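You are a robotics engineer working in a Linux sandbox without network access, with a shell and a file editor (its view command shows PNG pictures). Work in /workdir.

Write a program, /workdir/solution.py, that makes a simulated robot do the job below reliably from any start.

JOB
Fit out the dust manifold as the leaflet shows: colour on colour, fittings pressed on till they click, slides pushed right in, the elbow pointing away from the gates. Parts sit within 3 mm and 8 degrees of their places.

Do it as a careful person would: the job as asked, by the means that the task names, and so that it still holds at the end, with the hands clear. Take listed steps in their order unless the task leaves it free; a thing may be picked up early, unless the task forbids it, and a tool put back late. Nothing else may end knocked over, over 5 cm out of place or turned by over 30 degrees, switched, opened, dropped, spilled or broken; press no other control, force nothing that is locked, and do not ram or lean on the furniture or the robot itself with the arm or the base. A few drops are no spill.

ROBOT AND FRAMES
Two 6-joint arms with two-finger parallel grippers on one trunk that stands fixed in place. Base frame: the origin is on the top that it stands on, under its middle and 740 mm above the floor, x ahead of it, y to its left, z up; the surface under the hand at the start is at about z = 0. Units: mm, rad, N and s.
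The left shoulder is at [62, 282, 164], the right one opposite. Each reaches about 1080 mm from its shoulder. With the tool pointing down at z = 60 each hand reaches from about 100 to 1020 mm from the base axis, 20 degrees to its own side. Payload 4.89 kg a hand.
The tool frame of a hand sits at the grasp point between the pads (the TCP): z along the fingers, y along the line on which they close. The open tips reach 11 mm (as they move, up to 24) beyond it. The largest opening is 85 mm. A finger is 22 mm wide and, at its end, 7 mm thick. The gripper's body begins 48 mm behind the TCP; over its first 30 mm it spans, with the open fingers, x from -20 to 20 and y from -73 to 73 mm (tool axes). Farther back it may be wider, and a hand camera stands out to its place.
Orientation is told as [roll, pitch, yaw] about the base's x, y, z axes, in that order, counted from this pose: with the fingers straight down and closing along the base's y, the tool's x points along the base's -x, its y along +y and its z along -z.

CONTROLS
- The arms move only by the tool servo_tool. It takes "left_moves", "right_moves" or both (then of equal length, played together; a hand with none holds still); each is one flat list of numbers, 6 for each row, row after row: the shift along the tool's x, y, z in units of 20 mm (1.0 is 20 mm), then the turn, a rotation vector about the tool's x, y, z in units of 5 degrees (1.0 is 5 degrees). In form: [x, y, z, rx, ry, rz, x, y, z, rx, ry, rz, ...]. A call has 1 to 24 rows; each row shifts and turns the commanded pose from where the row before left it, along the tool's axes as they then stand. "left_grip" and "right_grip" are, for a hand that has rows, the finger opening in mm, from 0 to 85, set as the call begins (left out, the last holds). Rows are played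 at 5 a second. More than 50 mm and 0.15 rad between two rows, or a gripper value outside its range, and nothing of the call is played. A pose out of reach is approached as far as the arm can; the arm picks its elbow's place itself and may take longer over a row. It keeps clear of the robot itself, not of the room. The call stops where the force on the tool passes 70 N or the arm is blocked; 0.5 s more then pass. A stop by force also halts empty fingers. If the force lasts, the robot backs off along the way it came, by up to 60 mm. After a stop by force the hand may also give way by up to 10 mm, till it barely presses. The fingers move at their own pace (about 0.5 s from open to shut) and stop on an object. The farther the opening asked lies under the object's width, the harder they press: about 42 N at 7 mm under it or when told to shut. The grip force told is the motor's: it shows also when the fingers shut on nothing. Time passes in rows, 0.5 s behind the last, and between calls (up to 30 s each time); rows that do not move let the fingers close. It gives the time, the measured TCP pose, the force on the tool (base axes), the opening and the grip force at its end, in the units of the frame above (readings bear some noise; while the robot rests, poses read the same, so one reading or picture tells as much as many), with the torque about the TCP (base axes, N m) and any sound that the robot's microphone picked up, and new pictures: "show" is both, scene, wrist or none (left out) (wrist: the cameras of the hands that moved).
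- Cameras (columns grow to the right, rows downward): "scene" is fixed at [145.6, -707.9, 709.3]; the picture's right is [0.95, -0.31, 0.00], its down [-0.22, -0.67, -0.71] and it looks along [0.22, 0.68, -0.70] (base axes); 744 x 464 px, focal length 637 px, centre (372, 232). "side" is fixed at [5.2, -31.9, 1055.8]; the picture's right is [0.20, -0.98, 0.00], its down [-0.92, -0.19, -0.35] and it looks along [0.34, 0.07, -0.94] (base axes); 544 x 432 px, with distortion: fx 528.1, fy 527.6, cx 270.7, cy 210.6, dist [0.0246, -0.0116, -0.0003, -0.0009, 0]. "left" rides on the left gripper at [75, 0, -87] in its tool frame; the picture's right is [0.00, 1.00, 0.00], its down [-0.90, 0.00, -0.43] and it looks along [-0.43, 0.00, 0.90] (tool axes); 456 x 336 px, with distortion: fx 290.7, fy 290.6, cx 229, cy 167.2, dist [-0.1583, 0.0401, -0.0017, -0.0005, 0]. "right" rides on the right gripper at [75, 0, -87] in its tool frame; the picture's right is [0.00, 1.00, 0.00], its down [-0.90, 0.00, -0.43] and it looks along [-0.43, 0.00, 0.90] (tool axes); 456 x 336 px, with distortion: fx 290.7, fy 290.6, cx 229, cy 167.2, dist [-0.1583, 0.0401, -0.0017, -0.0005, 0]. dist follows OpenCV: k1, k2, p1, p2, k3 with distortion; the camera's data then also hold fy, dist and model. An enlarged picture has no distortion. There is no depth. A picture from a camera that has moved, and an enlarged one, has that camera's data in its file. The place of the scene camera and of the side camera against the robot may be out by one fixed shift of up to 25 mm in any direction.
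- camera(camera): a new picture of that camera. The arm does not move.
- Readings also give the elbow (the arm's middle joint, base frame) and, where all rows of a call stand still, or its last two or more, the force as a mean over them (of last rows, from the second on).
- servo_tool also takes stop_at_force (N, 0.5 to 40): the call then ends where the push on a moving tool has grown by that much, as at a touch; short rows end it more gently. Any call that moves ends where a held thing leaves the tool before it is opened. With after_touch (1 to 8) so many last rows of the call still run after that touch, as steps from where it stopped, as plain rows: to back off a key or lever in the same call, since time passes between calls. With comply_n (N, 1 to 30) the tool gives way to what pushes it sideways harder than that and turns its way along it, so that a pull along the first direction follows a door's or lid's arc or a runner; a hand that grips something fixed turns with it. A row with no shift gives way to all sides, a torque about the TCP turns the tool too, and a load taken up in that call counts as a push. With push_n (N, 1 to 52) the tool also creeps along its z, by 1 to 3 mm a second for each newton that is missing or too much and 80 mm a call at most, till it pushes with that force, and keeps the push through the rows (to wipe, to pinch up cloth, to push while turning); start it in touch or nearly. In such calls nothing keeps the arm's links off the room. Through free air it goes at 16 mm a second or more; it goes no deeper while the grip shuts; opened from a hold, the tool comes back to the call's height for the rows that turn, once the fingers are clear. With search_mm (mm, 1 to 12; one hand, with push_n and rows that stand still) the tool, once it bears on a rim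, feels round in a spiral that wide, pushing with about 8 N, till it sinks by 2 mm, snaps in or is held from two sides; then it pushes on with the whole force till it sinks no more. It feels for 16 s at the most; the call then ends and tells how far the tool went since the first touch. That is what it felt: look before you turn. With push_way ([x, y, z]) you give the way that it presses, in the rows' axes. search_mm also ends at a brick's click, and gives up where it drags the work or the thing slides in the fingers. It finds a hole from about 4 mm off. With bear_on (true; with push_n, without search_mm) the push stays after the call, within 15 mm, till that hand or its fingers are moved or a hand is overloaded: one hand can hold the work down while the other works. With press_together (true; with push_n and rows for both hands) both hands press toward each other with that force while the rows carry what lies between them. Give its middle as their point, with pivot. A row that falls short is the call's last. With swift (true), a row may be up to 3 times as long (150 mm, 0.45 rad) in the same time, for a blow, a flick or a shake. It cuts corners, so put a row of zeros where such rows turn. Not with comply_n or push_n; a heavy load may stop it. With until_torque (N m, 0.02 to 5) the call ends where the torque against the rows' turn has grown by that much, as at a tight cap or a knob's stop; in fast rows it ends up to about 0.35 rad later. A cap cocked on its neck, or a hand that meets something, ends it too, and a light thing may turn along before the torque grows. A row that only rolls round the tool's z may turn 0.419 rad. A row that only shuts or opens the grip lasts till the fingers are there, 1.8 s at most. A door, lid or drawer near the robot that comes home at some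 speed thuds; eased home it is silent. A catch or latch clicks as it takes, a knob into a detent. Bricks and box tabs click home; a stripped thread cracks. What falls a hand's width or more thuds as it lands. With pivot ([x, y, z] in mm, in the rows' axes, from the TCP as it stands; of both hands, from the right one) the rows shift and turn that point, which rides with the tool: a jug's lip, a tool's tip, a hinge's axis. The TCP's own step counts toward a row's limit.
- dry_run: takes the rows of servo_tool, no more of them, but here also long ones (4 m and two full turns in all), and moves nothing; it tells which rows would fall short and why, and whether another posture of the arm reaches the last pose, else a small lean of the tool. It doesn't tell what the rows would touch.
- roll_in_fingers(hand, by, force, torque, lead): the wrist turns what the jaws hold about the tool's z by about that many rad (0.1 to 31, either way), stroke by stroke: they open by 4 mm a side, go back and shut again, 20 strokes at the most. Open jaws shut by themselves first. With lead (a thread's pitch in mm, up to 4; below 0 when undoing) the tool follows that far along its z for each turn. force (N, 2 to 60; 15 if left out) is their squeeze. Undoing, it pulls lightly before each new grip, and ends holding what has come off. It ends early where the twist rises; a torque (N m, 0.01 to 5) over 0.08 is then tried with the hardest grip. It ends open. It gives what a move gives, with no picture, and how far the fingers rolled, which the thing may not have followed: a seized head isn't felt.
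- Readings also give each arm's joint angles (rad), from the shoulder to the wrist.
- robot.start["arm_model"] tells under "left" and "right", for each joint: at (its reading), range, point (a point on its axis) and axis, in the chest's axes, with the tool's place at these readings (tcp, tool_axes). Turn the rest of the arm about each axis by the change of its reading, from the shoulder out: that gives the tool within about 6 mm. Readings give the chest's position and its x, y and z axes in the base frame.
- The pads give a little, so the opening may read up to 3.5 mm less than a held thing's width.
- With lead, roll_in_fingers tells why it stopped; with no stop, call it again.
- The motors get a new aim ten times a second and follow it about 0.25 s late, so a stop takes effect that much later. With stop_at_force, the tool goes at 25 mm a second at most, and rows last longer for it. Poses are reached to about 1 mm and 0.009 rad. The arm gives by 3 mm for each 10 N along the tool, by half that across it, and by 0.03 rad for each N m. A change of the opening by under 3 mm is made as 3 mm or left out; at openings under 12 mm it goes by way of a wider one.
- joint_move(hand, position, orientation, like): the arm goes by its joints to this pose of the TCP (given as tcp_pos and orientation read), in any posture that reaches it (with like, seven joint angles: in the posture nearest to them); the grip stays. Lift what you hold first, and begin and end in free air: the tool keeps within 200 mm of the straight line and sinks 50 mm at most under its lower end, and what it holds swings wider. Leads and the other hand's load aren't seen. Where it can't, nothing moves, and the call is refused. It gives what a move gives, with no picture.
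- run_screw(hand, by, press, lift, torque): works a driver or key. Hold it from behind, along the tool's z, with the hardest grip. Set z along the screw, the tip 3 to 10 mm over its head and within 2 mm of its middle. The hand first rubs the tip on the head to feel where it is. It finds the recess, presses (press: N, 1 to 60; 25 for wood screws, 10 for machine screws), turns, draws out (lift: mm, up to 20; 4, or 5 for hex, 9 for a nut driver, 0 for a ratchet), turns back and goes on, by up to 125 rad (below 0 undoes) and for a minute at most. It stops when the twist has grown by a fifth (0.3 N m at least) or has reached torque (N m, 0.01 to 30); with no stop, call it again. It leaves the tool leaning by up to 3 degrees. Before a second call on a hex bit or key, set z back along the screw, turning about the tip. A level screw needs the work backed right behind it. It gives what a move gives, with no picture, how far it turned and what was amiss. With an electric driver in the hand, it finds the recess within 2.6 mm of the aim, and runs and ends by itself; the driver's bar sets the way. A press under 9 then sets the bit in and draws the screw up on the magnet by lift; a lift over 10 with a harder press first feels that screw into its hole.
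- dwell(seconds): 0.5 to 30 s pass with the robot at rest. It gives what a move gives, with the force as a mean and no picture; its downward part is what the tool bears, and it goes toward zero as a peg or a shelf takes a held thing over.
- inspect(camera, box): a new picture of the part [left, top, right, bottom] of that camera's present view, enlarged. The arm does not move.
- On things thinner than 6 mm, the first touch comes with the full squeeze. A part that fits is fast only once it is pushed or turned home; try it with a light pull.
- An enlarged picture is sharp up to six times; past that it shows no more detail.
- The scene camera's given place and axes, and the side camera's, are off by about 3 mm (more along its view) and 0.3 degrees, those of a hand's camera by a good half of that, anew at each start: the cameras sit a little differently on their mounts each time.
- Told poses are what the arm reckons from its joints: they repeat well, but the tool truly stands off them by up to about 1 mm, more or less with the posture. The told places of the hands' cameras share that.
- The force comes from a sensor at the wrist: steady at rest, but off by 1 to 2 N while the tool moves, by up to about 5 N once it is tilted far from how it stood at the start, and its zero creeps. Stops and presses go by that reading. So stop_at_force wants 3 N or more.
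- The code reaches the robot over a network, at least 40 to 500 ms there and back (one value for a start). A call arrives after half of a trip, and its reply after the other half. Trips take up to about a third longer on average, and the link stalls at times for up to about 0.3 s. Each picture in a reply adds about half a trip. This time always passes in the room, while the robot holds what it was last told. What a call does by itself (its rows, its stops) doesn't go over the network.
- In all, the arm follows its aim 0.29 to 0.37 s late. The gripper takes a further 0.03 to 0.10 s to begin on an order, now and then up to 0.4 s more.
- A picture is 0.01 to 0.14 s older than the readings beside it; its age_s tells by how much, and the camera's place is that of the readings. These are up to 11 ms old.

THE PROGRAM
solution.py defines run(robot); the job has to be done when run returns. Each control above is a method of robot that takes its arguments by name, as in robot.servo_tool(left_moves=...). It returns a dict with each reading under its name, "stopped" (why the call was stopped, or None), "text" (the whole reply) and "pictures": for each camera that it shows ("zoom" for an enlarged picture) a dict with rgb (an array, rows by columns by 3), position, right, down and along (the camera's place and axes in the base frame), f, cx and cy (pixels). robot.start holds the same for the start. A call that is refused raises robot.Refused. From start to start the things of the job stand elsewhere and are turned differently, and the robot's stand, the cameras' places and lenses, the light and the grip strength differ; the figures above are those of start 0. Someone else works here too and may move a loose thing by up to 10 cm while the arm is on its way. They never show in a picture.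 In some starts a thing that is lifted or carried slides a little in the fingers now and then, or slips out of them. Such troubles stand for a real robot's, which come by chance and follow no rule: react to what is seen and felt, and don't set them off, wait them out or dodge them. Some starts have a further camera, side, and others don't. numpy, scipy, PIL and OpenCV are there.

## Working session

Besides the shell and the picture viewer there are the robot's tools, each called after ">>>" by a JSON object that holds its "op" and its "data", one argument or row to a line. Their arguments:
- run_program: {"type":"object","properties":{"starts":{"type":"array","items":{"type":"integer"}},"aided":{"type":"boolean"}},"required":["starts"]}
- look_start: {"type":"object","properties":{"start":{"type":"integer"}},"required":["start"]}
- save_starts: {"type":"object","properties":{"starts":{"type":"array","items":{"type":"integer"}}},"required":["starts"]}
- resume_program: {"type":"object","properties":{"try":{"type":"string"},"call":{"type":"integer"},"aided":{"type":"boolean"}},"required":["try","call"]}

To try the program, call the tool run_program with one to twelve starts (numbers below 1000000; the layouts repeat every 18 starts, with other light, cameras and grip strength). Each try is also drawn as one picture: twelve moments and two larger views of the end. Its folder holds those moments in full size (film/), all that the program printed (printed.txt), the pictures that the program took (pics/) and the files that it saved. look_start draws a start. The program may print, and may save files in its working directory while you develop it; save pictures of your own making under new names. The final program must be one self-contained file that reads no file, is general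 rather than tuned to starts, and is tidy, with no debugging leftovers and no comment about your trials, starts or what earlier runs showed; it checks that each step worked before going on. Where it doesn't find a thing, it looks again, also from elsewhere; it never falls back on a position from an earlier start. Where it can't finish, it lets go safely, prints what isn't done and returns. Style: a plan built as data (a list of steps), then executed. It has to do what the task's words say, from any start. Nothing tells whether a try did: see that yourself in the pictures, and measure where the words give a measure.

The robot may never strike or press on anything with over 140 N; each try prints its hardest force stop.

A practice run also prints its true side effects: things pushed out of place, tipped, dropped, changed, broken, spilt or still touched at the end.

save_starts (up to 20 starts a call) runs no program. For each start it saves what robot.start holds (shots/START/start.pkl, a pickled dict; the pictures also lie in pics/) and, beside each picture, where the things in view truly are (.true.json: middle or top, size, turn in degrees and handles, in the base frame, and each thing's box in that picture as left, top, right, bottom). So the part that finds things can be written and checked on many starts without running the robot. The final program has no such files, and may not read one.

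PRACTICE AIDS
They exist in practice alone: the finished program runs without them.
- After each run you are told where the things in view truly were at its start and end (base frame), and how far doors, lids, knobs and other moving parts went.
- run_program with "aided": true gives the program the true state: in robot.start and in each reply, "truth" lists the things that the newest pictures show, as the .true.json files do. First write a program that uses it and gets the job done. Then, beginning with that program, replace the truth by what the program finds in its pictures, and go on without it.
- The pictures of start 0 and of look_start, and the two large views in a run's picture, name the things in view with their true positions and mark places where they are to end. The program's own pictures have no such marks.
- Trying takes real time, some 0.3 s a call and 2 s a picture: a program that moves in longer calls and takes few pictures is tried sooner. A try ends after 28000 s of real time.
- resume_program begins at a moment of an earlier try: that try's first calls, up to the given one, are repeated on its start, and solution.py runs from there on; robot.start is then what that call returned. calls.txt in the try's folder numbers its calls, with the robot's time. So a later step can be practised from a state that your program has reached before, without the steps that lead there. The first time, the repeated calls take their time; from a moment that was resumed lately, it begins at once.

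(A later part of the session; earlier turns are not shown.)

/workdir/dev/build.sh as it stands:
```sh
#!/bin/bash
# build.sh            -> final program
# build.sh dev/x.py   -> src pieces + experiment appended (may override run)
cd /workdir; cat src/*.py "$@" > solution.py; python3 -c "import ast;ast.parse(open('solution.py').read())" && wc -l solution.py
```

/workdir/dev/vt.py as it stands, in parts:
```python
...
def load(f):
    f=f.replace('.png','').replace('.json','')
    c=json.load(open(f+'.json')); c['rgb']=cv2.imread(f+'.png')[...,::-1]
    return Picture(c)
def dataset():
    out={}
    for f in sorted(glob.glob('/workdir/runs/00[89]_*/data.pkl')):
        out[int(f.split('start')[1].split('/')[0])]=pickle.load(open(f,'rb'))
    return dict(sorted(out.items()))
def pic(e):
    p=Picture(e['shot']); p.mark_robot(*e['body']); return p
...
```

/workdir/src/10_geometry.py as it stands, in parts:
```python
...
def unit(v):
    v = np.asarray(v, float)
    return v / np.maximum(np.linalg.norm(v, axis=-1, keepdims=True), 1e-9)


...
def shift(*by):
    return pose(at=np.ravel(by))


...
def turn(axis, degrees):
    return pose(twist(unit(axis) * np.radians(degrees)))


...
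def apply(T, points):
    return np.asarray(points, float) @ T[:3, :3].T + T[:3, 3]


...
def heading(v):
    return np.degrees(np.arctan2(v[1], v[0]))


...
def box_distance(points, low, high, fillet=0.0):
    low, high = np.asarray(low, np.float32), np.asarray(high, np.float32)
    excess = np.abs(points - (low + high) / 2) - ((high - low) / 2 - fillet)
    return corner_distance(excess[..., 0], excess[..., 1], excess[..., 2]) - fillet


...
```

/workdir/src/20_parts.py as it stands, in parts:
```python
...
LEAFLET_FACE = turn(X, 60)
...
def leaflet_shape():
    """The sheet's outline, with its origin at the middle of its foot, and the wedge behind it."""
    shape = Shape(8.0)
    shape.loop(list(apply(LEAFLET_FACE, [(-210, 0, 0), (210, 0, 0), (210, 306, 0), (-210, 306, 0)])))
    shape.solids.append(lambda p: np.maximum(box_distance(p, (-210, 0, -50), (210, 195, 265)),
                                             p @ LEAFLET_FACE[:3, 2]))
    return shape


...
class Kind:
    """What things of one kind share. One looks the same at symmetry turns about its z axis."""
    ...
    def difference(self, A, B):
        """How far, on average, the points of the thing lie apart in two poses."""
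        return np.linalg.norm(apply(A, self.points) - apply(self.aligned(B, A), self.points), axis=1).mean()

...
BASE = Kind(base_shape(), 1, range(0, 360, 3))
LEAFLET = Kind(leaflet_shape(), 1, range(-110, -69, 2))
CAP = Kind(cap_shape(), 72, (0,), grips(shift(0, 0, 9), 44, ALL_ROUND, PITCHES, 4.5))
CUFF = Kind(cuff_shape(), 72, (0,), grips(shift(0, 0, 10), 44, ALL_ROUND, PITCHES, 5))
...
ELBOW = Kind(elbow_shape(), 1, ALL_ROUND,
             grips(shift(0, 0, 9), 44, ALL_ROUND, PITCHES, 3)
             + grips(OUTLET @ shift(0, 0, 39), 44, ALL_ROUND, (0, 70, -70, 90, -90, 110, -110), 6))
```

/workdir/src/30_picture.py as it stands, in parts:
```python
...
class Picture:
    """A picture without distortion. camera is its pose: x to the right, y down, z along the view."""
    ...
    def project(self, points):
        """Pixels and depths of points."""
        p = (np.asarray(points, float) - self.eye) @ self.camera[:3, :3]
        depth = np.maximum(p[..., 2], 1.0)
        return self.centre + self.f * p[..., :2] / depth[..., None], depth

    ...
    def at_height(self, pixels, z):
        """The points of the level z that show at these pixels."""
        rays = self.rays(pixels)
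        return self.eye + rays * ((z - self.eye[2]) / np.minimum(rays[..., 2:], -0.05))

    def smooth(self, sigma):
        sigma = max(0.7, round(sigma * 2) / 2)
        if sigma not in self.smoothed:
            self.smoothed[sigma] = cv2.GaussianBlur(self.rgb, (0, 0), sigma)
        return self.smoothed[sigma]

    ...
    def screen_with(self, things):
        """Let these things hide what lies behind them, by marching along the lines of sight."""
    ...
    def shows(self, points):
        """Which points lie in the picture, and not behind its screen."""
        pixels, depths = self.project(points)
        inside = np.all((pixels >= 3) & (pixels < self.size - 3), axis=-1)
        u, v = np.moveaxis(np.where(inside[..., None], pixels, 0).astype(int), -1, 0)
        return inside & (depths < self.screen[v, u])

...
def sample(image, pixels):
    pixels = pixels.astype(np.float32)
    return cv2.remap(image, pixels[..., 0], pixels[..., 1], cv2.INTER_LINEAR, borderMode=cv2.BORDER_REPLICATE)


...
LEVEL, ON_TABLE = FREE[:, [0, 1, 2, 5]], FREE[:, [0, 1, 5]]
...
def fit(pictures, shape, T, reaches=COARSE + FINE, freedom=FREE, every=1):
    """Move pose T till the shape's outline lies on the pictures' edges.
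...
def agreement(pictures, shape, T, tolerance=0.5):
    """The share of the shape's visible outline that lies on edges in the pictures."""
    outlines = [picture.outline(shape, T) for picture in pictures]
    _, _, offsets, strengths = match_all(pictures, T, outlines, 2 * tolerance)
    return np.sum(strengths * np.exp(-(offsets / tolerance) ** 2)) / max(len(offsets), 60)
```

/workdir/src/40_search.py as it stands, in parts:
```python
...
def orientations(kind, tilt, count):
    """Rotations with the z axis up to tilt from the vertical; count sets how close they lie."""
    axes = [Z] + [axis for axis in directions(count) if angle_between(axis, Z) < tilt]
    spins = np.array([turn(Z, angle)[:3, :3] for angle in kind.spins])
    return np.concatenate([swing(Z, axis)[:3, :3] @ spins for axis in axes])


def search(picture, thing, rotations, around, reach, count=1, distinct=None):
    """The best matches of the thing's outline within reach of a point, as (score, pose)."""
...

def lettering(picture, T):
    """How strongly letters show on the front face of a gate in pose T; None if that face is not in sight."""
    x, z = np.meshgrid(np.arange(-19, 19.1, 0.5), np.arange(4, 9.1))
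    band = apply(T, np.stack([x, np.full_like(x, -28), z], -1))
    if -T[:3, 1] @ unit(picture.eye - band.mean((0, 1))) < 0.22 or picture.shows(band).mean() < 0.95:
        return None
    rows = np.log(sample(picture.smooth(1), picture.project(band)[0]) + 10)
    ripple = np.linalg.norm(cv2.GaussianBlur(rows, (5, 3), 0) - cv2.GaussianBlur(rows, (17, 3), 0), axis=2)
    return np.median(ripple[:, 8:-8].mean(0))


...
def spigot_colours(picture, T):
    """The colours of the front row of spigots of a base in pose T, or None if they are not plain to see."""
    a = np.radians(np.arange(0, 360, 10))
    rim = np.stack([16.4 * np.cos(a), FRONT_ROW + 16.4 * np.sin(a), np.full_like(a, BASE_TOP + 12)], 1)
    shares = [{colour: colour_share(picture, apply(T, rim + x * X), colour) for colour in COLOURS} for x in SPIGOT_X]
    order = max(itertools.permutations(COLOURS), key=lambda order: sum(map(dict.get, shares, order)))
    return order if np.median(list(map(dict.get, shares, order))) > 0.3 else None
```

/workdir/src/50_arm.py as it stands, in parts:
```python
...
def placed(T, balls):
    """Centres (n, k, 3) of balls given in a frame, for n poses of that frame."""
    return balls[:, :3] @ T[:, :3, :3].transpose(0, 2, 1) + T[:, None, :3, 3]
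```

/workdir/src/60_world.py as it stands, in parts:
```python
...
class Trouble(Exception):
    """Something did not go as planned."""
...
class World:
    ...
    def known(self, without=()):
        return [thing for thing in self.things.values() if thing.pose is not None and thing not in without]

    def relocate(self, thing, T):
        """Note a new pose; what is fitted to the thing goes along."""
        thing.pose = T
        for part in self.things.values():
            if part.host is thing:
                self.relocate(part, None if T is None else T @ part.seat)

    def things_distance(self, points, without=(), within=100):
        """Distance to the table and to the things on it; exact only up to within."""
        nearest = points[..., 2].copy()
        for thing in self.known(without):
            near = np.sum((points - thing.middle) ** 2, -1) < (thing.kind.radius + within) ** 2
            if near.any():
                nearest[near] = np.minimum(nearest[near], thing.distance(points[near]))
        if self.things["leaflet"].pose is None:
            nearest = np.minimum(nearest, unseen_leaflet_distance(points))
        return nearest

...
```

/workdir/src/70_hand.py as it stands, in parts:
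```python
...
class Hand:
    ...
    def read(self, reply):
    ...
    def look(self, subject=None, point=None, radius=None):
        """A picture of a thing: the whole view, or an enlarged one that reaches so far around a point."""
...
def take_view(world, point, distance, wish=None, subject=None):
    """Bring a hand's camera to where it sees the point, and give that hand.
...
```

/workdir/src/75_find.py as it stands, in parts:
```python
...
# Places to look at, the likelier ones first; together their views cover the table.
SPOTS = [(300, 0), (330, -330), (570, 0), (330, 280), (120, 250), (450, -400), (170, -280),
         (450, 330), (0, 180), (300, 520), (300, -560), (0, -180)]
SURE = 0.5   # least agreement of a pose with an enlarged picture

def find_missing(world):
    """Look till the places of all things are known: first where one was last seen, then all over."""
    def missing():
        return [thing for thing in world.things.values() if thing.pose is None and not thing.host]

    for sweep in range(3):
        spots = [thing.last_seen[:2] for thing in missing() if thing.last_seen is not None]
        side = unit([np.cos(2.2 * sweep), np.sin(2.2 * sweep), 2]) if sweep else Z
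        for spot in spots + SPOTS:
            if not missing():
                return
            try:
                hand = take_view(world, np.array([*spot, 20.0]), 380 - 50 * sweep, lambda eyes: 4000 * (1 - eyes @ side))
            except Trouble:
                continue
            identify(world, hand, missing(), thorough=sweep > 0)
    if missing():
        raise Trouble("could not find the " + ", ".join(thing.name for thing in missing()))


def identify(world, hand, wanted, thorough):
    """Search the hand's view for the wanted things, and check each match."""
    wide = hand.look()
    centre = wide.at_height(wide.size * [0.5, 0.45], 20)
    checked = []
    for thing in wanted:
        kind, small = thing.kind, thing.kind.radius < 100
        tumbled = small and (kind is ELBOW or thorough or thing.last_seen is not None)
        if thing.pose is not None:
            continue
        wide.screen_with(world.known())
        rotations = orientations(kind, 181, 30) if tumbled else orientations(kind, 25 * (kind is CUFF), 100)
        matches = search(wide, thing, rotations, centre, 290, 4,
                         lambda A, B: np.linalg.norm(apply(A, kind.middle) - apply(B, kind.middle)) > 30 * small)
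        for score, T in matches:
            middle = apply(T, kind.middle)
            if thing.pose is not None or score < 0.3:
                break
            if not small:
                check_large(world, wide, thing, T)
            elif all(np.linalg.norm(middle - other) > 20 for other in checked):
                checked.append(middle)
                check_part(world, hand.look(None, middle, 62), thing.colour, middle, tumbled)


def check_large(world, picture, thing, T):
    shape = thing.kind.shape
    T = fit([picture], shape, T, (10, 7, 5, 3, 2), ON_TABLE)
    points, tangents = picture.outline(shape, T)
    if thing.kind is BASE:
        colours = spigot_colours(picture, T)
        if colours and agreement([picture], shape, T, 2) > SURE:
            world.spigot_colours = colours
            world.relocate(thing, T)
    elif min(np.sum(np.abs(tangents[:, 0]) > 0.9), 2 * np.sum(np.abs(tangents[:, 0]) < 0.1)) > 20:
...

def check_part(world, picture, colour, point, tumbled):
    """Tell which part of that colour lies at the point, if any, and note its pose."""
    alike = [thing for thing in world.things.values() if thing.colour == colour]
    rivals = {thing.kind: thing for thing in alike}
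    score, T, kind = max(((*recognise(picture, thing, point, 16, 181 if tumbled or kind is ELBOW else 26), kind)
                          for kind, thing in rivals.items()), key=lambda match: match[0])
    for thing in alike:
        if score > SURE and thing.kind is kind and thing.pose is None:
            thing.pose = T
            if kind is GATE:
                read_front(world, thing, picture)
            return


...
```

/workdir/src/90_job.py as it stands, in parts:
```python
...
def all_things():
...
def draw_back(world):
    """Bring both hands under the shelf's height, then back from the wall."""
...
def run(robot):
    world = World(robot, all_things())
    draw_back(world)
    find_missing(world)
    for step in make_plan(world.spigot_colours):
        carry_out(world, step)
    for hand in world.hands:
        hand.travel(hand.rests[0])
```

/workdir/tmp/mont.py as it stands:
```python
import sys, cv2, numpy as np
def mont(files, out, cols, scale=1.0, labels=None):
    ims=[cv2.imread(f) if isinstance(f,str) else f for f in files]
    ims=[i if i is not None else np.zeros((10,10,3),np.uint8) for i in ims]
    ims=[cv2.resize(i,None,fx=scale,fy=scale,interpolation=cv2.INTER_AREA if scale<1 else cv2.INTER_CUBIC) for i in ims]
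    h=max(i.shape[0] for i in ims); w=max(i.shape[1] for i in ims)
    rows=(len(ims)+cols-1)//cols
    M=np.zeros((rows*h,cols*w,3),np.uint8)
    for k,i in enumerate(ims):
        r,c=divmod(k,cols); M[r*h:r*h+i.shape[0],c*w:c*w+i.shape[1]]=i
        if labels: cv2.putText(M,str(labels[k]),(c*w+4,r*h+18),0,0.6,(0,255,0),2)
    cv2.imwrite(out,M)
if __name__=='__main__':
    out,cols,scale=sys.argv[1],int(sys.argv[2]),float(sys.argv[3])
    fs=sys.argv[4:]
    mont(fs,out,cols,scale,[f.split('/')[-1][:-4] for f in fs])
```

View /workdir/tmp/a.png

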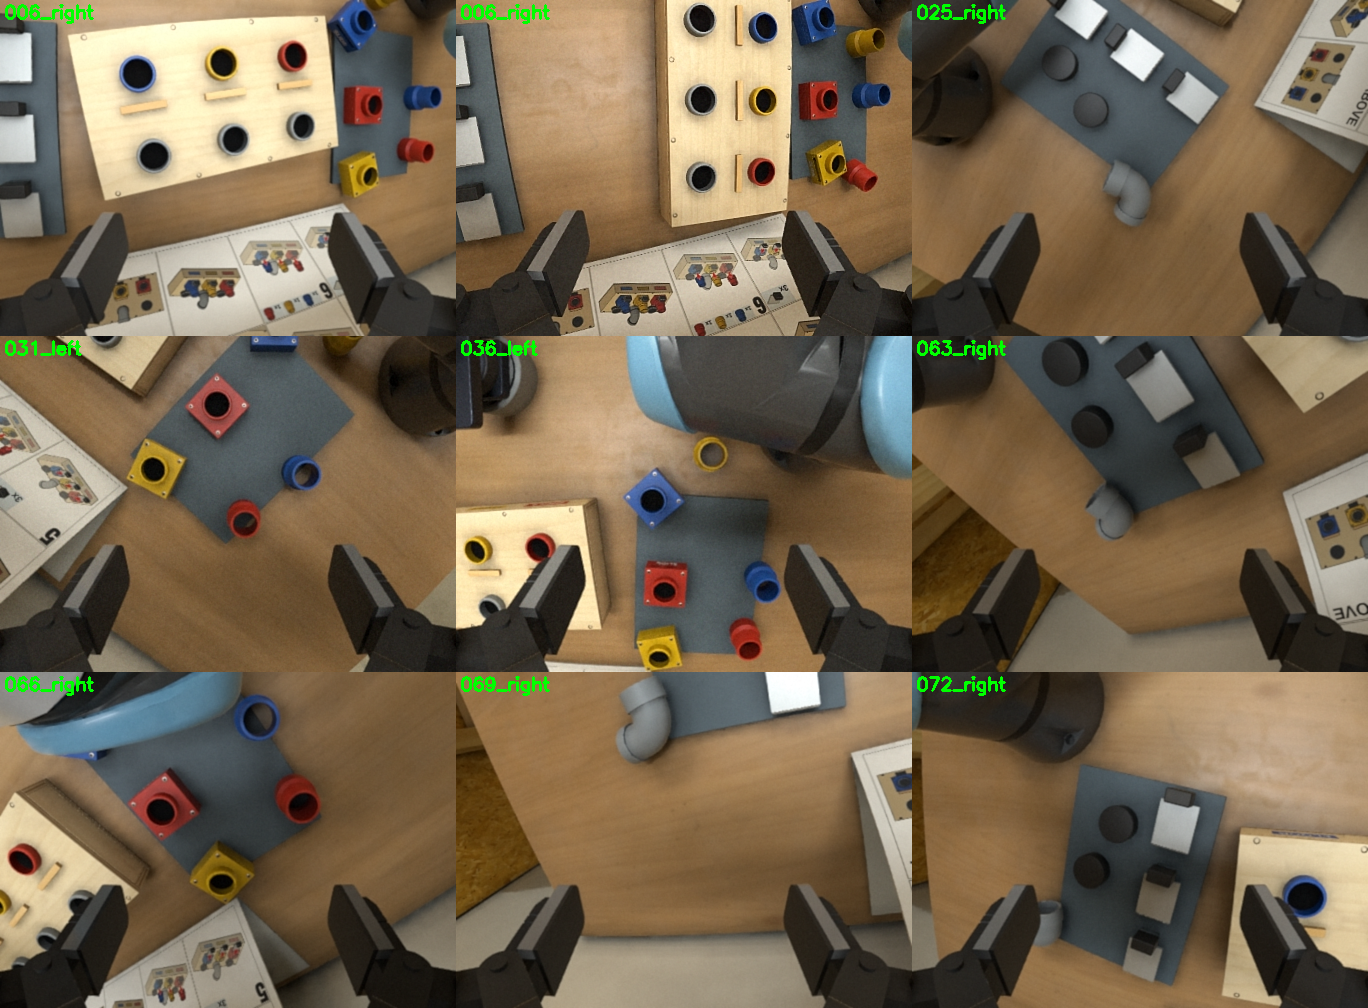

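```bash
cd /workdir && python3 - <<'E'
p='src/60_world.py'; s=open(p).read()
s=s.replace('''        if self.things["leaflet"].pose is None:
''','''        if self.things["leaflet"].pose is None and self.things["leaflet"] not in without:
''')
open(p,'w').write(s)
E
cat > dev/c3.py <<'E'
import sys,pickle
def run(robot):
    world = World(robot, all_things()); draw_back(world); out=[]
    for y,side in ((-20,0),(-20,0.35),(-20,-0.35)):
        hand = take_view(world, np.array([560,y,110.]), 400, lambda eyes: 8000*(1-eyes@unit([-0.7,side,0.7])), world.things['leaflet'])
        p=hand.look(); out.append((robot.camera(camera=hand.side)['pictures'][hand.side],p.robot))
    pickle.dump(out,open('data.pkl','wb'))
E
dev/build.sh dev/c3.py
```

```text
1564 solution.py
```

>>> {"op": "run_program", "data": {
  "starts": [7,15,11]
}}

```text
start 7: the program ran to its end; ended at 13 s after 12 calls; force stops 0; side effects: none; picture: runs/012_start7/film.png
truly, at the start (base frame, mm): manifold base middle [243.0, 8.0, 37.0], turned -146.0 degrees; gate slide middle [187.0, -215.0, 29.0], turned -90.0 degrees; gate slide middle [298.0, -203.0, 29.0], turned -132.0 degrees; gate slide middle [396.0, -205.0, 23.0], turned 97.0 degrees; red blast gate middle [278.0, 280.0, 29.0], turned -86.0 degrees; red hose cuff middle [415.0, 374.0, 30.0], turned -80.0 degrees; yellow blast gate middle [366.0, 286.0, 29.0], turned -86.0 degrees; yellow hose cuff middle [42.0, 290.0, 25.0], turned 29.0 degrees; blue blast gate middle [188.0, 233.0, 29.0], turned -91.0 degrees; blue hose cuff middle [328.0, 381.0, 34.0], turned 138.0 degrees; outlet elbow middle [390.0, -296.0, 29.0], turned -102.0 degrees; blanking cap middle [193.0, -275.0, 18.0], turned -79.0 degrees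; blanking cap middle [275.0, -305.0, 18.0], turned -90.0 degrees; leaflet middle [549.0, 76.0, 133.0], turned -90.0 degrees; slide board middle [275.0, -260.0, 9.0], turned -90.0 degrees; gate board middle [276.0, 325.0, 5.0], turned -86.0 degrees
truly, at the end (base frame, mm): manifold base middle [243.0, 8.0, 37.0], turned -146.0 degrees; gate slide middle [187.0, -215.0, 29.0], turned -90.0 degrees; gate slide middle [298.0, -203.0, 29.0], turned -132.0 degrees; gate slide middle [396.0, -205.0, 23.0], turned 97.0 degrees; red blast gate middle [278.0, 280.0, 29.0], turned -86.0 degrees; red hose cuff middle [415.0, 374.0, 30.0], turned -80.0 degrees; yellow blast gate middle [366.0, 286.0, 29.0], turned -86.0 degrees; yellow hose cuff middle [42.0, 290.0, 25.0], turned 29.0 degrees; blue blast gate middle [188.0, 233.0, 29.0], turned -91.0 degrees; blue hose cuff middle [328.0, 381.0, 34.0], turned 138.0 degrees; outlet elbow middle [390.0, -296.0, 29.0], turned -102.0 degrees; blanking cap middle [193.0, -275.0, 18.0], turned -79.0 degrees; blanking cap middle [275.0, -305.0, 18.0], turned -90.0 degrees; leaflet middle [549.0, 76.0, 133.0], turned -90.0 degrees; slide board middle [275.0, -260.0, 9.0], turned -90.0 degrees; gate board middle [276.0, 325.0, 5.0], turned -86.0 degrees

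start 15: the program ran to its end; ended at 13 s after 12 calls; force stops 0; side effects: none; picture: runs/012_start15/film.png
truly, at the start (base frame, mm): manifold base middle [304.0, -85.0, 37.0], turned -77.0 degrees; gate slide middle [187.0, -315.0, 29.0], turned -90.0 degrees; gate slide middle [275.0, -315.0, 29.0], turned -90.0 degrees; gate slide middle [363.0, -315.0, 29.0], turned -90.0 degrees; red blast gate middle [274.0, 188.0, 29.0], turned 32.0 degrees; red hose cuff middle [348.0, 282.0, 34.0], turned 145.0 degrees; yellow blast gate middle [396.0, 175.0, 29.0], turned 161.0 degrees; yellow hose cuff middle [-19.0, 185.0, 25.0], turned -87.0 degrees; blue blast gate middle [173.0, 148.0, 29.0], turned -178.0 degrees; blue hose cuff middle [275.0, 265.0, 34.0], turned -90.0 degrees; outlet elbow middle [439.0, -448.0, 25.0], turned 4.0 degrees; blanking cap middle [229.0, -386.0, 18.0], turned -53.0 degrees; blanking cap middle [316.0, -401.0, 18.0], turned 170.0 degrees; leaflet middle [542.0, -123.0, 133.0], turned -92.0 degrees; gate board middle [275.0, 220.0, 5.0], turned -90.0 degrees; slide board middle [275.0, -360.0, 9.0], turned -90.0 degrees
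truly, at the end (base frame, mm): manifold base middle [304.0, -85.0, 37.0], turned -77.0 degrees; gate slide middle [187.0, -315.0, 29.0], turned -90.0 degrees; gate slide middle [275.0, -315.0, 29.0], turned -90.0 degrees; gate slide middle [363.0, -315.0, 29.0], turned -90.0 degrees; red blast gate middle [274.0, 188.0, 29.0], turned 32.0 degrees; red hose cuff middle [348.0, 282.0, 34.0], turned 145.0 degrees; yellow blast gate middle [396.0, 175.0, 29.0], turned 161.0 degrees; yellow hose cuff middle [-19.0, 185.0, 25.0], turned -87.0 degrees; blue blast gate middle [173.0, 148.0, 29.0], turned -178.0 degrees; blue hose cuff middle [275.0, 265.0, 34.0], turned -90.0 degrees; outlet elbow middle [439.0, -448.0, 25.0], turned 4.0 degrees; blanking cap middle [229.0, -386.0, 18.0], turned -53.0 degrees; blanking cap middle [316.0, -401.0, 18.0], turned 170.0 degrees; leaflet middle [542.0, -123.0, 133.0], turned -92.0 degrees; slide board middle [275.0, -360.0, 9.0], turned -90.0 degrees; gate board middle [275.0, 220.0, 5.0], turned -90.0 degrees

start 11: the program ran to its end; ended at 18 s after 13 calls; force stops 0; side effects: none; picture: runs/012_start11/film.png
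truly, at the start (base frame, mm): manifold base middle [402.0, 14.0, 37.0], turned -74.0 degrees; gate slide middle [287.0, -215.0, 29.0], turned -90.0 degrees; gate slide middle [375.0, -215.0, 29.0], turned -90.0 degrees; gate slide middle [463.0, -215.0, 29.0], turned -90.0 degrees; red blast gate middle [341.0, 296.0, 29.0], turned -179.0 degrees; red hose cuff middle [504.0, 414.0, 29.0], turned -150.0 degrees; yellow blast gate middle [516.0, 303.0, 25.0], turned -93.0 degrees; yellow hose cuff middle [234.0, 341.0, 30.0], turned 41.0 degrees; blue blast gate middle [254.0, 238.0, 27.0], turned -175.0 degrees; blue hose cuff middle [429.0, 377.0, 34.0], turned -147.0 degrees; outlet elbow middle [459.0, -367.0, 24.0], turned 11.0 degrees; blanking cap middle [287.0, -305.0, 18.0], turned -90.0 degrees; blanking cap middle [375.0, -305.0, 18.0], turned -90.0 degrees; slide board middle [375.0, -260.0, 9.0], turned -90.0 degrees; gate board middle [375.0, 320.0, 5.0], turned -90.0 degrees; leaflet middle [648.0, 17.0, 133.0], turned -92.0 degrees
truly, at the end (base frame, mm): manifold base middle [402.0, 14.0, 37.0], turned -74.0 degrees; gate slide middle [287.0, -215.0, 29.0], turned -90.0 degrees; gate slide middle [375.0, -215.0, 29.0], turned -90.0 degrees; gate slide middle [463.0, -215.0, 29.0], turned -90.0 degrees; red blast gate middle [341.0, 296.0, 29.0], turned -179.0 degrees; red hose cuff middle [504.0, 414.0, 29.0], turned -150.0 degrees; yellow blast gate middle [516.0, 303.0, 25.0], turned -93.0 degrees; yellow hose cuff middle [234.0, 341.0, 30.0], turned 41.0 degrees; blue blast gate middle [254.0, 238.0, 27.0], turned -175.0 degrees; blue hose cuff middle [429.0, 377.0, 34.0], turned -147.0 degrees; outlet elbow middle [459.0, -367.0, 24.0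], turned 11.0 degrees; blanking cap middle [287.0, -305.0, 18.0], turned -90.0 degrees; blanking cap middle [375.0, -305.0, 18.0], turned -90.0 degrees; slide board middle [375.0, -260.0, 9.0], turned -90.0 degrees; leaflet middle [648.0, 17.0, 133.0], turned -92.0 degrees; gate board middle [375.0, 320.0, 5.0], turned -90.0 degrees
```

```bash
cd /workdir && python3 tmp/mont.py tmp/a.png 3 0.8 $(for k in 7 15 11; do ls runs/012_start$k/pics/*left.png runs/012_start$k/pics/*right.png | grep -v 000_ | sort | sed -n '1p;3p;5p'; done)
```

```text
(no output)
```

View /workdir/tmp/a.png

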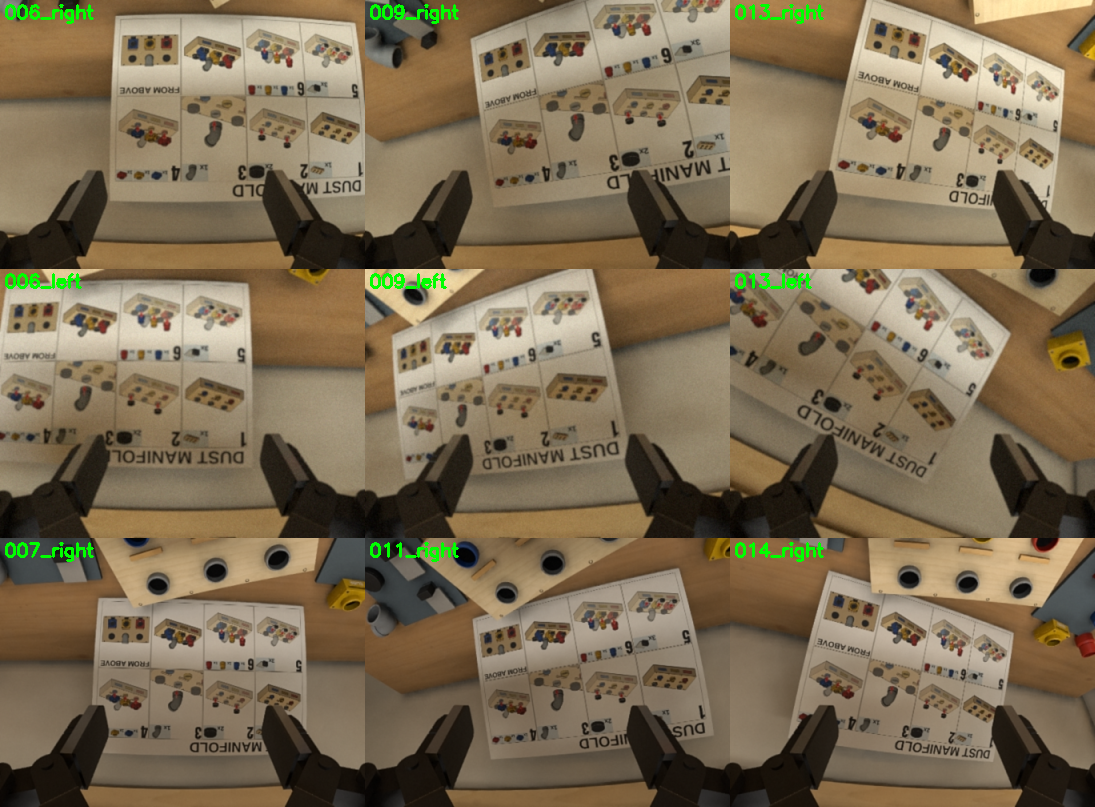

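```bash
cd /workdir && python3 - <<'E'
p='src/40_search.py'; s=open(p).read()
s=s.replace('''def lettering(picture, T):''','''def search_leaflet(picture):
    """The pose by the wall in which the sheet is most plainly paler than what lies around it: (score, pose)."""
    paleness = np.log(picture.smooth(1)[..., 2] + 4)
    edges = LEAFLET.shape.edges[::3]
    outward = np.cross(edges[:, 3:6], LEAFLET_FACE[:3, 2])
    poses = np.array([shift(x, y, 0) @ turn(Z, yaw) for yaw in np.arange(-102, -77, 1.5)
                      for x in range(400, 600, 5) for y in range(-220, 180, 8)])
    inner, outer = (placed(poses, edges[:, :3] + side * outward) for side in (-6, 6))
    contrast = sample(paleness, picture.project(inner)[0]) - sample(paleness, picture.project(outer)[0])
    scores = np.mean(np.clip(contrast / 0.2, -1, 1) * (picture.shows(inner) & picture.shows(outer)), 1)
    return scores.max(), fit([picture], LEAFLET.shape, poses[scores.argmax()], (4, 3, 2), ON_TABLE)


def lettering(picture, T):''')
s=s.replace('''    poses = np.array([shift(x, y, 0) @ turn(Z, yaw) for yaw in np.arange(-102, -77, 1.5)
                      for x in range(400, 600, 5) for y in range(-220, 180, 8)])
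''','''    places = np.array([shift(x, y, 0) for x in range(400, 600, 5) for y in range(-220, 180, 8)])
    poses = np.concatenate([places @ turn(Z, yaw) for yaw in np.arange(-100, -79, 1.5)])
''')
open(p,'w').write(s)
E
cat > dev/s6.py <<'E'
exec(open('/workdir/dev/vt.py').read())
tr={7:(549,76,-90),15:(542,-123,-92),11:(648,17,-92)}
for k in tr:
    for shot,rob in pickle.load(open(f'/workdir/runs/012_start{k}/data.pkl','rb')):
        p=Picture(shot); p.robot=p.screen=rob; t=time.time(); s,T=search_leaflet(p)
        print(k,round(s,2),(apply(T,(0,96,0))[:2]-tr[k][:2]).round(1),round(heading(T[:3,0])-tr[k][2],1),round(time.time()-t,1))
D=dataset()
for k,d in D.items():
    L=[t for e in d for t in e['truth'] if t['name']=='leaflet'][0]; o=[]
    for e in d:
        if e['tag']=='wide':
            s,T=search_leaflet(pic(e)); o.append(f"{s:.2f}:{np.linalg.norm(apply(T,(0,96,0))[:2]-L['centre'][:2]):.0f}")
    print(k,' '.join(o))
E
export OMP_NUM_THREADS=1 OPENBLAS_NUM_THREADS=1; python3 dev/s6.py
```

```text
7 0.68 [ 2.8 -0.2] 0.3 0.7
7 0.45 [ 2.3 -2.1] 0.5 0.5
7 0.79 [-0.5  2.1] 1.4 0.5
15 0.44 [2.7 0.7] 0.6 0.6
15 0.7 [-2.6 -0.1] 1.0 0.6
15 0.37 [2.4 1.6] 0.6 0.5
11 0.75 [-2.4  0.9] -0.6 0.4
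11 0.84 [0.7 1.4] -1.5 0.4
11 0.74 [3.8 0.2] -0.3 0.5
0 0.09:264 0.28:20 0.18:5 0.06:155 0.09:1 0.08:258
1 0.16:6 0.37:2 0.18:2 0.06:190 0.12:158
3 0.32:3 0.27:4 0.16:233 0.05:169 0.22:2 0.14:109
4 0.17:165 0.18:26 0.16:233 0.06:253 0.22:11 0.14:162
5 0.11:206 0.25:4 0.14:157 0.08:175 0.11:162 0.08:176
6 0.11:244 0.35:8 0.22:2 0.08:105 0.11:191
7 0.11:287 0.27:31 0.27:4 0.05:94 0.09:276 0.09:248
10 0.17:3 0.32:5 0.15:3 0.06:129 0.15:113
11 0.14:238 0.27:90 0.17:156 0.07:210 0.12:193 0.11:229
12 0.12:198 0.30:5 0.11:100 0.05:207 0.10:166 0.07:196
13 0.27:3 0.32:3 0.12:295 0.05:234 0.27:2 0.12:65
14 0.18:4 0.32:13 0.14:254 0.05:140 0.23:1 0.11:102
15 0.30:7 0.28:174 0.15:300 0.06:303 0.28:0 0.17:96
16 0.15:240 0.25:65 0.14:143 0.06:198 0.13:152 0.14:200
```

```bash
cd /workdir && python3 - <<'E'
p='src/20_parts.py'; s=open(p).read()
s=s.replace("LEAFLET = Kind(leaflet_shape(), 1, range(-110, -69, 2))","LEAFLET = Kind(leaflet_shape(), 1, np.arange(-100, -79, 1.5))")
s=s.replace('''box_distance(p, (-210, 0, -50), (210, 195, 265)),
                                             p @ LEAFLET_FACE[:3, 2]))''','''box_distance(p, (-214, -4, -50), (214, 195, 269)),
                                             p @ LEAFLET_FACE[:3, 2] - 4))''')
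s=s.replace('''    """The sheet's outline, with its origin at the middle of its foot, and the wedge behind it."""''','''    """The sheet's outline, with its origin at the middle of its foot, and an ample wedge for its stand."""''')
open(p,'w').write(s)
p='src/40_search.py'; s=open(p).read()
s=s.replace("for yaw in np.arange(-100, -79, 1.5)])","for yaw in LEAFLET.spins])")
s=s.replace("return scores.max(), fit([picture], LEAFLET.shape, poses[scores.argmax()], (4, 3, 2), ON_TABLE)","return scores.max(), poses[scores.argmax()]")
open(p,'w').write(s)
p='src/75_find.py'; s=open(p).read()
s=s.replace("SPOTS = [(300, 0), (330, -330), (570, 0), (330, 280)","SPOTS = [(300, 0), (330, -330), (330, 280)")
s=s.replace('''def find_missing(world):''','''def find_leaflet(world):
    """Find the leaflet: the hands must keep off it, and its drawings must not be taken for parts."""
    leaflet = world.things["leaflet"]
    for side in (0, 0.35, -0.35, 0.6, -0.6):
        wanted = unit([-0.6, side, 0.8])
        hand = take_view(world, np.array([540, -20, 90]), 400, lambda eyes: 8000 * (1 - eyes @ wanted), leaflet)
        score, T = search_leaflet(hand.look())
        if score > 0.42 - 0.15 * abs(side):
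            leaflet.pose = T
            return
    raise Trouble("could not find the leaflet")


def find_missing(world):''')
a=s.index('def identify'); b=s.index('def check_part')
s=s[:a]+'''def identify(world, hand, wanted, thorough):
    """Search the hand's view for the base and, once that is known, for the wanted parts."""
    wide, base = hand.look(), world.things["base"]
    centre = wide.at_height(wide.size * [0.5, 0.45], 20)
    if base.pose is None:
        find_base(world, wide, centre)
    checked = []
    for part in wanted:
        if part.pose is not None or base.pose is None:
            continue
        kind = part.kind
        tumbled = kind is ELBOW or thorough or part.last_seen is not None
        wide.screen_with(world.known())
        rotations = orientations(kind, 181, 30) if tumbled else orientations(kind, 25 * (kind is CUFF), 100)
        for score, T in search(wide, part, rotations, centre, 290, 4,
                               lambda A, B: np.linalg.norm(apply(A - B, kind.middle)) > 30):
            middle = apply(T, kind.middle)
            if part.pose is None and score > 0.3 and all(np.linalg.norm(middle - other) > 20 for other in checked):
                checked.append(middle)
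                check_part(world, hand.look(None, middle, 62), part.colour, middle, tumbled)


def find_base(world, picture, around):
    base = world.things["base"]
    for _, T in search(picture, base, orientations(BASE, 0, 1), around, 290, 4, lambda A, B: BASE.difference(A, B) > 15):
        T = fit([picture], BASE.shape, T, (10, 7, 5, 3, 2), ON_TABLE)
        colours = world.spigot_colours or spigot_colours(picture, T)
        if colours and agreement([picture], BASE.shape, T, 2) > SURE:
            world.spigot_colours = colours
            world.relocate(base, T)
            return


'''+s[b:]
open(p,'w').write(s)
p='src/90_job.py'; s=open(p).read()
s=s.replace("    find_missing(world)\n    for step","    find_leaflet(world)\n    find_missing(world)\n    for step")
open(p,'w').write(s)
E
export OMP_NUM_THREADS=1 OPENBLAS_NUM_THREADS=1; python3 dev/s6.py | head -9; dev/build.sh dev/log.py
```

```text
7 0.68 [7.  0.8] 0.5 0.7
7 0.45 [ 7.  -7.2] 0.5 0.4
7 0.79 [6.9 3.4] 2.0 0.5
15 0.44 [ 9.  -0.2] 2.5 0.5
15 0.7 [-1.  -2.7] 1.0 0.5
15 0.37 [-6.4  5.8] -3.5 0.5
11 0.75 [2.8 4.3] -2.0 0.5
11 0.84 [ 2.9 -1.2] -0.5 0.4
11 0.74 [8.  1.3] 1.0 0.5
1624 solution.py
```

>>> {"op": "run_program", "data": {
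  "starts": [1,10]
}}

```text
start 1: the program ran to its end; ended at 111 s after 59 calls; force stops 0; side effects: none; picture: runs/013_start1/film.png
truly, at the start (base frame, mm): manifold base middle [261.0, -15.0, 37.0], turned -86.0 degrees; gate slide middle [186.0, -238.0, 29.0], turned -97.0 degrees; gate slide middle [274.0, -249.0, 29.0], turned -97.0 degrees; gate slide middle [361.0, -260.0, 29.0], turned -97.0 degrees; red blast gate middle [285.0, 225.0, 29.0], turned -94.0 degrees; red hose cuff middle [371.0, 342.0, 34.0], turned 79.0 degrees; yellow blast gate middle [394.0, 215.0, 29.0], turned 102.0 degrees; yellow hose cuff middle [107.0, 285.0, 25.0], turned 20.0 degrees; blue blast gate middle [163.0, 212.0, 29.0], turned 41.0 degrees; blue hose cuff middle [279.0, 359.0, 34.0], turned -13.0 degrees; outlet elbow middle [358.0, -406.0, 27.0], turned -62.0 degrees; blanking cap middle [200.0, -306.0, 18.0], turned -108.0 degrees; blanking cap middle [263.0, -339.0, 18.0], turned -97.0 degrees; leaflet middle [542.0, -13.0, 133.0], turned -90.0 degrees; slide board middle [269.0, -294.0, 9.0], turned -97.0 degrees; gate board middle [288.0, 270.0, 5.0], turned -94.0 degrees
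truly, at the end (base frame, mm): manifold base middle [261.0, -15.0, 37.0], turned -86.0 degrees; gate slide middle [186.0, -238.0, 29.0], turned -97.0 degrees; gate slide middle [274.0, -249.0, 29.0], turned -97.0 degrees; gate slide middle [361.0, -260.0, 29.0], turned -97.0 degrees; red blast gate middle [285.0, 225.0, 29.0], turned -94.0 degrees; red hose cuff middle [371.0, 342.0, 34.0], turned 79.0 degrees; yellow blast gate middle [394.0, 215.0, 29.0], turned 102.0 degrees; yellow hose cuff middle [107.0, 285.0, 25.0], turned 20.0 degrees; blue blast gate middle [163.0, 212.0, 29.0], turned 41.0 degrees; blue hose cuff middle [279.0, 359.0, 34.0], turned -13.0 degrees; outlet elbow middle [358.0, -406.0, 27.0], turned -62.0 degrees; blanking cap middle [200.0, -306.0, 18.0], turned -108.0 degrees; blanking cap middle [303.0, 78.0, 71.0], turned -19.0 degrees; gate board middle [288.0, 270.0, 5.0], turned -94.0 degrees; leaflet middle [542.0, -13.0, 133.0], turned -90.0 degrees
cap 2 clicked True score 0.7743345688524813 [-0.41284939 -1.35014378 -0.89501808] (np.float64(1.6716429651823175), np.float64(1.032848430722078))
Traceback (most recent call last):
<run_path>.Trouble: the fingers did not close on the cap 1

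start 10: the program ran to its end; ended at 129 s after 78 calls; force stops 0; side effects: none; picture: runs/013_start10/film.png
truly, at the start (base frame, mm): manifold base middle [268.0, 53.0, 37.0], turned 175.0 degrees; gate slide middle [187.0, -265.0, 29.0], turned -90.0 degrees; gate slide middle [275.0, -265.0, 29.0], turned -90.0 degrees; gate slide middle [363.0, -265.0, 29.0], turned -90.0 degrees; red blast gate middle [275.0, 225.0, 29.0], turned -90.0 degrees; red hose cuff middle [412.0, 316.0, 31.0], turned 99.0 degrees; yellow blast gate middle [377.0, 242.0, 29.0], turned 17.0 degrees; yellow hose cuff middle [183.0, 329.0, 34.0], turned -156.0 degrees; blue blast gate middle [154.0, 225.0, 29.0], turned -165.0 degrees; blue hose cuff middle [272.0, 341.0, 34.0], turned -4.0 degrees; outlet elbow middle [416.0, -381.0, 23.0], turned -15.0 degrees; blanking cap middle [187.0, -355.0, 18.0], turned -90.0 degrees; blanking cap middle [266.0, -336.0, 18.0], turned 134.0 degrees; leaflet middle [555.0, -47.0, 133.0], turned -89.0 degrees; slide board middle [275.0, -310.0, 9.0], turned -90.0 degrees; gate board middle [275.0, 270.0, 5.0], turned -90.0 degrees
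truly, at the end (base frame, mm): manifold base middle [267.0, 54.0, 37.0], turned 175.0 degrees; gate slide middle [186.0, -265.0, 29.0], turned -90.0 degrees; gate slide middle [274.0, -265.0, 29.0], turned -90.0 degrees; gate slide middle [362.0, -265.0, 29.0], turned -90.0 degrees; red blast gate middle [275.0, 225.0, 29.0], turned -90.0 degrees; red hose cuff middle [412.0, 316.0, 31.0], turned 99.0 degrees; yellow blast gate middle [377.0, 242.0, 29.0], turned 17.0 degrees; yellow hose cuff middle [183.0, 329.0, 34.0], turned -156.0 degrees; blue blast gate middle [154.0, 225.0, 29.0], turned -165.0 degrees; blue hose cuff middle [272.0, 341.0, 34.0], turned -4.0 degrees; outlet elbow middle [416.0, -381.0, 23.0], turned -15.0 degrees; blanking cap middle [173.0, 14.0, 71.0], turned -31.0 degrees; blanking cap middle [353.0, -1.0, 71.0], turned -171.0 degrees; slide board middle [275.0, -310.0, 9.0], turned -90.0 degrees; leaflet middle [555.0, -47.0, 133.0], turned -89.0 degrees
cap 2 clicked True score 0.8522167009033008 [-0.31309423 -0.09483156  0.1330141 ] (np.float64(0.3531483714353718), np.float64(1.0155850860105553))
Traceback (most recent call last):
<run_path>.Trouble: the fingers did not close on the elbow
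```

```bash
cd /workdir && sed -i 's/return scores.max(), poses\[scores.argmax()\]/return scores.max(), fit([picture], LEAFLET.shape, poses[scores.argmax()], (5, 4, 3, 2), ON_TABLE)/' src/40_search.py; sed -n '/== STEP left cap/,$p' runs/013_start1/log.txt | grep -v "^  File\|^    [a-z_]" | cut -c1-250; echo; sed -n '/== STEP elbow/,$p' runs/013_start10/log.txt | grep -v "^  File\|^    [a-z_]" | cut -c1-250
```

```text
== STEP left cap
 > choose_grasp: cap 2 right pitch 15 w 44 cost 1570 [ 1.4  5.2 29.1] yaw 75.0 tilt 165.0 (1.2s)
   #31 t58.3 {right_moves: 1, right_grip: 57.0} -> [176.0, 169.8, 280.6] [0.346, 0.262, 0.347] F[-0.4, 0.9, -0.1] gap 57.1 [left_mean force: [0.94, -0.29, -0.13], right_mean force: [-0.34, 0.71, -0.04]]
   #32 t62.7 {right_moves: 17} -> [266.0, -317.0, 105.1] [0.018, -0.246, -1.793] F[0.5, -0.1, 0.1] gap 57.1 
   #33 pic22 inspect {'camera': 'right', 'box': [145, 95, 311, 217]}
 > recognise: cap 2 0.80 [ 262.9 -336.9   11.4] yaw 0.5 tilt 0.7 (0.1s)
 > refit: cap 2 0.80 [ 262.8 -336.9   11.4] yaw 1.8 tilt 0.7 moved [-0.1  0.7 -1.2] 1.0deg (0.0s)
 > choose_grasp: cap 2 right pitch 15 w 44 cost 743 [ 1.4  5.2 29.1] yaw 75.0 tilt 165.0 (0.6s)
   #34 t64.9 {right_moves: 1} -> [267.4, -315.7, 102.9] [0.009, -0.258, -1.827] F[0.5, 0.1, -0.3] gap 57.1 
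   #35 t66.3 {right_moves: 2} -> [266.3, -321.4, 80.0] [0.009, -0.258, -1.827] F[0.5, -0.5, 0.0] gap 57.1 
   #36 t68.8 {right_moves: 5, stop_at_force: 7} -> [263.3, -332.1, 40.6] [0.015, -0.256, -1.822] F[0.5, 0.1, -0.2] gap 57.1 
   #37 t70.8 {right_moves: 1, right_grip: 0.0} -> [263.4, -332.1, 40.6] [0.015, -0.256, -1.822] F[0.7, 0.3, 0.1] gap 43.7 [left_mean force: [0.88, -0.35, -0.11], right_mean force: [0.72, 0.41, -0.02]]
   #38 t72.5 {right_moves: 4} -> [264.1, -331.2, 110.1] [0.015, -0.256, -1.822] F[0.5, 0.3, -0.1] gap 43.7 
   #39 pic23 inspect {'camera': 'right', 'box': [132, 142, 325, 285]}
 > refit: cap 2 0.85 [ 262.6 -335.6   81.3] yaw 0.4 tilt 1.2 moved [-0.6  0.3  0.3] 1.4deg (0.0s)
   #40 t76.5 {right_moves: 13} -> [310.2, 70.3, 177.1] [0.019, -0.278, -0.459] F[0.5, -1.3, 0.0] gap 43.7 
   #41 pic24 camera {'camera': 'right'}
 > refit: base 0.59 [258.8 -15.    2.7] yaw -86.0 tilt 0.0 moved [-1.8  0.9  2.7] 0.0deg (0.7s)
   #42 pic25 inspect {'camera': 'right', 'box': [130, 143, 324, 285]}
 > refit: cap 2 0.82 [315.4  67.8 148.4] yaw 78.9 tilt 0.3 moved [0.6 0.1 0. ] 0.3deg (0.0s)
   #43 t79.4 {right_moves: 1} -> [295.6, 80.2, 180.9] [0.023, -0.272, -0.45] F[0.6, -0.8, 0.4] gap 43.7 
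   #44 t81.1 {right_moves: 4} -> [295.7, 80.6, 111.3] [0.024, -0.279, -0.461] F[0.4, -0.7, 0.4] gap 43.7 
   #45 t82.2 {right_moves: 1} -> [295.8, 80.3, 110.5] [0.024, -0.277, -0.461] F[0.7, -1.1, 1.1] gap 43.7 
   #46 t84.0 {right_moves: 4, push_n: 8, push_way: [0.27, -0.02, 0.96]} -> [295.0, 80.7, 101.1] [0.024, -0.277, -0.461] F[0.3, -1.1, 0.5] gap 43.7 [left_mean force: [0.81, -0.4, -0.23], right_mean force: [0.49, -0.78, 0.7]]
   #47 t90.3 {right_moves: 4, push_n: 10, push_way: [0.27, -0.02, 0.96], search_mm: 4} -> [296.5, 79.8, 95.2] [0.031, -0.271, -0.48] F[0.0, -0.9, 2.2] gap 43.7 [left_mean force: [0.78, -0.4, -0.21], right_mean force: [1.03, -1.48, 7.49], the right to
   #48 t92.1 {right_moves: 4, push_n: 14, push_way: [0.27, -0.03, 0.96]} -> [296.2, 80.1, 93.2] [0.03, -0.274, -0.482] F[-0.7, -3.5, 12.8] gap 43.7 [left_mean force: [0.81, -0.4, -0.16], right_mean force: [-1.03, -2.22, 10.27], heard: snap]
   #49 t93.6 {right_moves: 3} -> [296.1, 80.2, 93.1] [0.03, -0.275, -0.48] F[-1.0, -3.5, 12.7] gap 43.7 [left_mean force: [0.8, -0.36, -0.16], right_mean force: [-0.92, -3.52, 12.64]]
   #50 t95.3 {right_moves: 1, right_grip: 57.0} -> [296.0, 80.2, 93.1] [0.028, -0.275, -0.48] F[0.3, -0.7, -0.2] gap 57.5 [left_mean force: [0.8, -0.31, -0.22], right_mean force: [0.27, -0.75, 0.08]]
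   #51 t97.0 {right_moves: 4} -> [279.5, 86.0, 150.5] [0.033, -0.266, -0.482] F[-0.1, -0.9, 1.2] gap 57.5 
   #52 pic26 inspect {'camera': 'right', 'box': [100, 67, 358, 257]}
 > refit: cap 2 0.77 [301.7  77.4  63.8] yaw 79.4 tilt 1.0 moved [ 1.2 -0.7 -0.9] 1.0deg (0.0s)
cap 2 clicked True score 0.7743345688524813 [-0.41284939 -1.35014378 -0.89501808] (np.float64(1.6716429651823175), np.float64(1.032848430722078))
== STEP right cap
 > plan_meeting: [340.   0. 260.] yaw -169.0 tilt 51.0 pitch 0 (0.2s)
 > choose_grasp: cap 1 right pitch 110 w 44 cost 978 [ 0.  14.6  3.7] yaw -90.0 tilt 70.0 (0.8s)
   #53 t101.2 {right_moves: 10} -> [276.2, 168.1, 103.8] [0.023, 0.148, -1.639] F[0.2, 0.1, 0.8] gap 57.5 
   #54 pic27 inspect {'camera': 'right', 'box': [143, 97, 314, 223]}
 > recognise: cap 1 0.58 [282.2 184.3  26.4] yaw -4.6 tilt 75.7 (0.2s)
 > refit: cap 1 0.62 [277.8 184.4  25.6] yaw -3.6 tilt 75.7 moved [-1.6 -3.3 -2.9] 43.2deg (0.2s)
 > plan_meeting: [270.   0. 230.] yaw -149.4 tilt 31.6 pitch 0 (0.3s)
 > choose_grasp: cap 1 right pitch 70 w 44 cost 527 [ 0.  14.6 14.3] yaw 90.0 tilt 110.0 (1.0s)
   #55 t104.2 {right_moves: 1} -> [276.5, 166.9, 107.4] [0.002, 0.107, -1.639] F[-0.5, -0.4, 0.2] gap 57.5 
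   #56 t105.5 {right_moves: 2} -> [277.1, 170.1, 83.7] [0.002, 0.098, -1.63] F[0.6, 0.3, 0.5] gap 57.5 
   #57 t108.0 {right_moves: 5, stop_at_force: 7} -> [276.9, 174.0, 42.6] [0.002, 0.098, -1.63] F[0.0, 0.2, 0.0] gap 57.5 
   #58 t109.5 {right_moves: 1, right_grip: 0.0} -> [277.0, 174.0, 42.8] [0.002, 0.098, -1.63] F[0.4, 0.4, 0.0] gap 0.0 [left_mean force: [0.85, -0.25, -0.35], right_mean force: [0.17, 0.35, -0.01]]
   #59 t111.0 {right_moves: 1, right_grip: 57.0} -> [277.1, 174.0, 42.7] [0.002, 0.098, -1.63] F[0.1, 0.3, -0.2] gap 57.1 [left_mean force: [0.87, -0.22, -0.37], right_mean force: [0.14, 0.31, -0.01]]
Traceback (most recent call last):
<run_path>.Trouble: the fingers did not close on the cap 1

== STEP elbow
 > plan_meeting: [340.   0. 260.] yaw -61.5 tilt 61.7 pitch 0 (0.2s)
 > choose_grasp: elbow right pitch 120 w 44 cost 1939 [13.4 39.  39.2] yaw -90.0 tilt 60.0 (0.7s)
   #72 t119.9 {right_moves: 15} -> [414.6, -397.5, 102.2] [0.061, -0.175, -2.194] F[0.9, 0.5, 0.1] gap 56.9 
   #73 pic32 inspect {'camera': 'right', 'box': [59, 8, 360, 230]}
 > recognise: elbow 0.68 [ 398.8 -355.2   34.2] yaw -13.5 tilt 116.0 (0.5s)
 > refit: elbow 0.72 [ 398.7 -355.2   33.8] yaw -13.3 tilt 115.8 moved [-2.2 -2.6 -2.1] 1.3deg (0.1s)
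 > plan_meeting: [340.   0. 260.] yaw -61.5 tilt 61.7 pitch 0 (0.2s)
 > choose_grasp: elbow right pitch 120 w 44 cost 1010 [13.4 39.  39.2] yaw -90.0 tilt 60.0 (0.7s)
   #74 t122.6 {right_moves: 1} -> [414.0, -398.0, 100.0] [0.065, -0.197, -2.175] F[0.7, 0.3, 0.1] gap 56.9 
   #75 t123.8 {right_moves: 2} -> [412.6, -403.2, 75.3] [0.064, -0.196, -2.174] F[0.7, 0.6, 0.6] gap 56.9 
   #76 t126.2 {right_moves: 4, stop_at_force: 7} -> [409.3, -411.2, 36.2] [0.063, -0.197, -2.183] F[0.6, 0.3, 0.0] gap 56.9 
   #77 t128.0 {right_moves: 1, right_grip: 0.0} -> [409.4, -411.4, 36.4] [0.063, -0.197, -2.183] F[0.6, 0.5, 0.1] gap 38.9 [left_mean force: [0.26, -0.3, -0.59], right_mean force: [0.54, 0.45, 0.14]]
   #78 t129.2 {right_moves: 1, right_grip: 57.0} -> [409.4, -411.4, 36.4] [0.063, -0.197, -2.183] F[0.2, 0.6, -0.1] gap 57.1 [left_mean force: [0.27, -0.31, -0.6], right_mean force: [0.42, 0.48, -0.11]]
Traceback (most recent call last):
<run_path>.Trouble: the fingers did not close on the elbow
```

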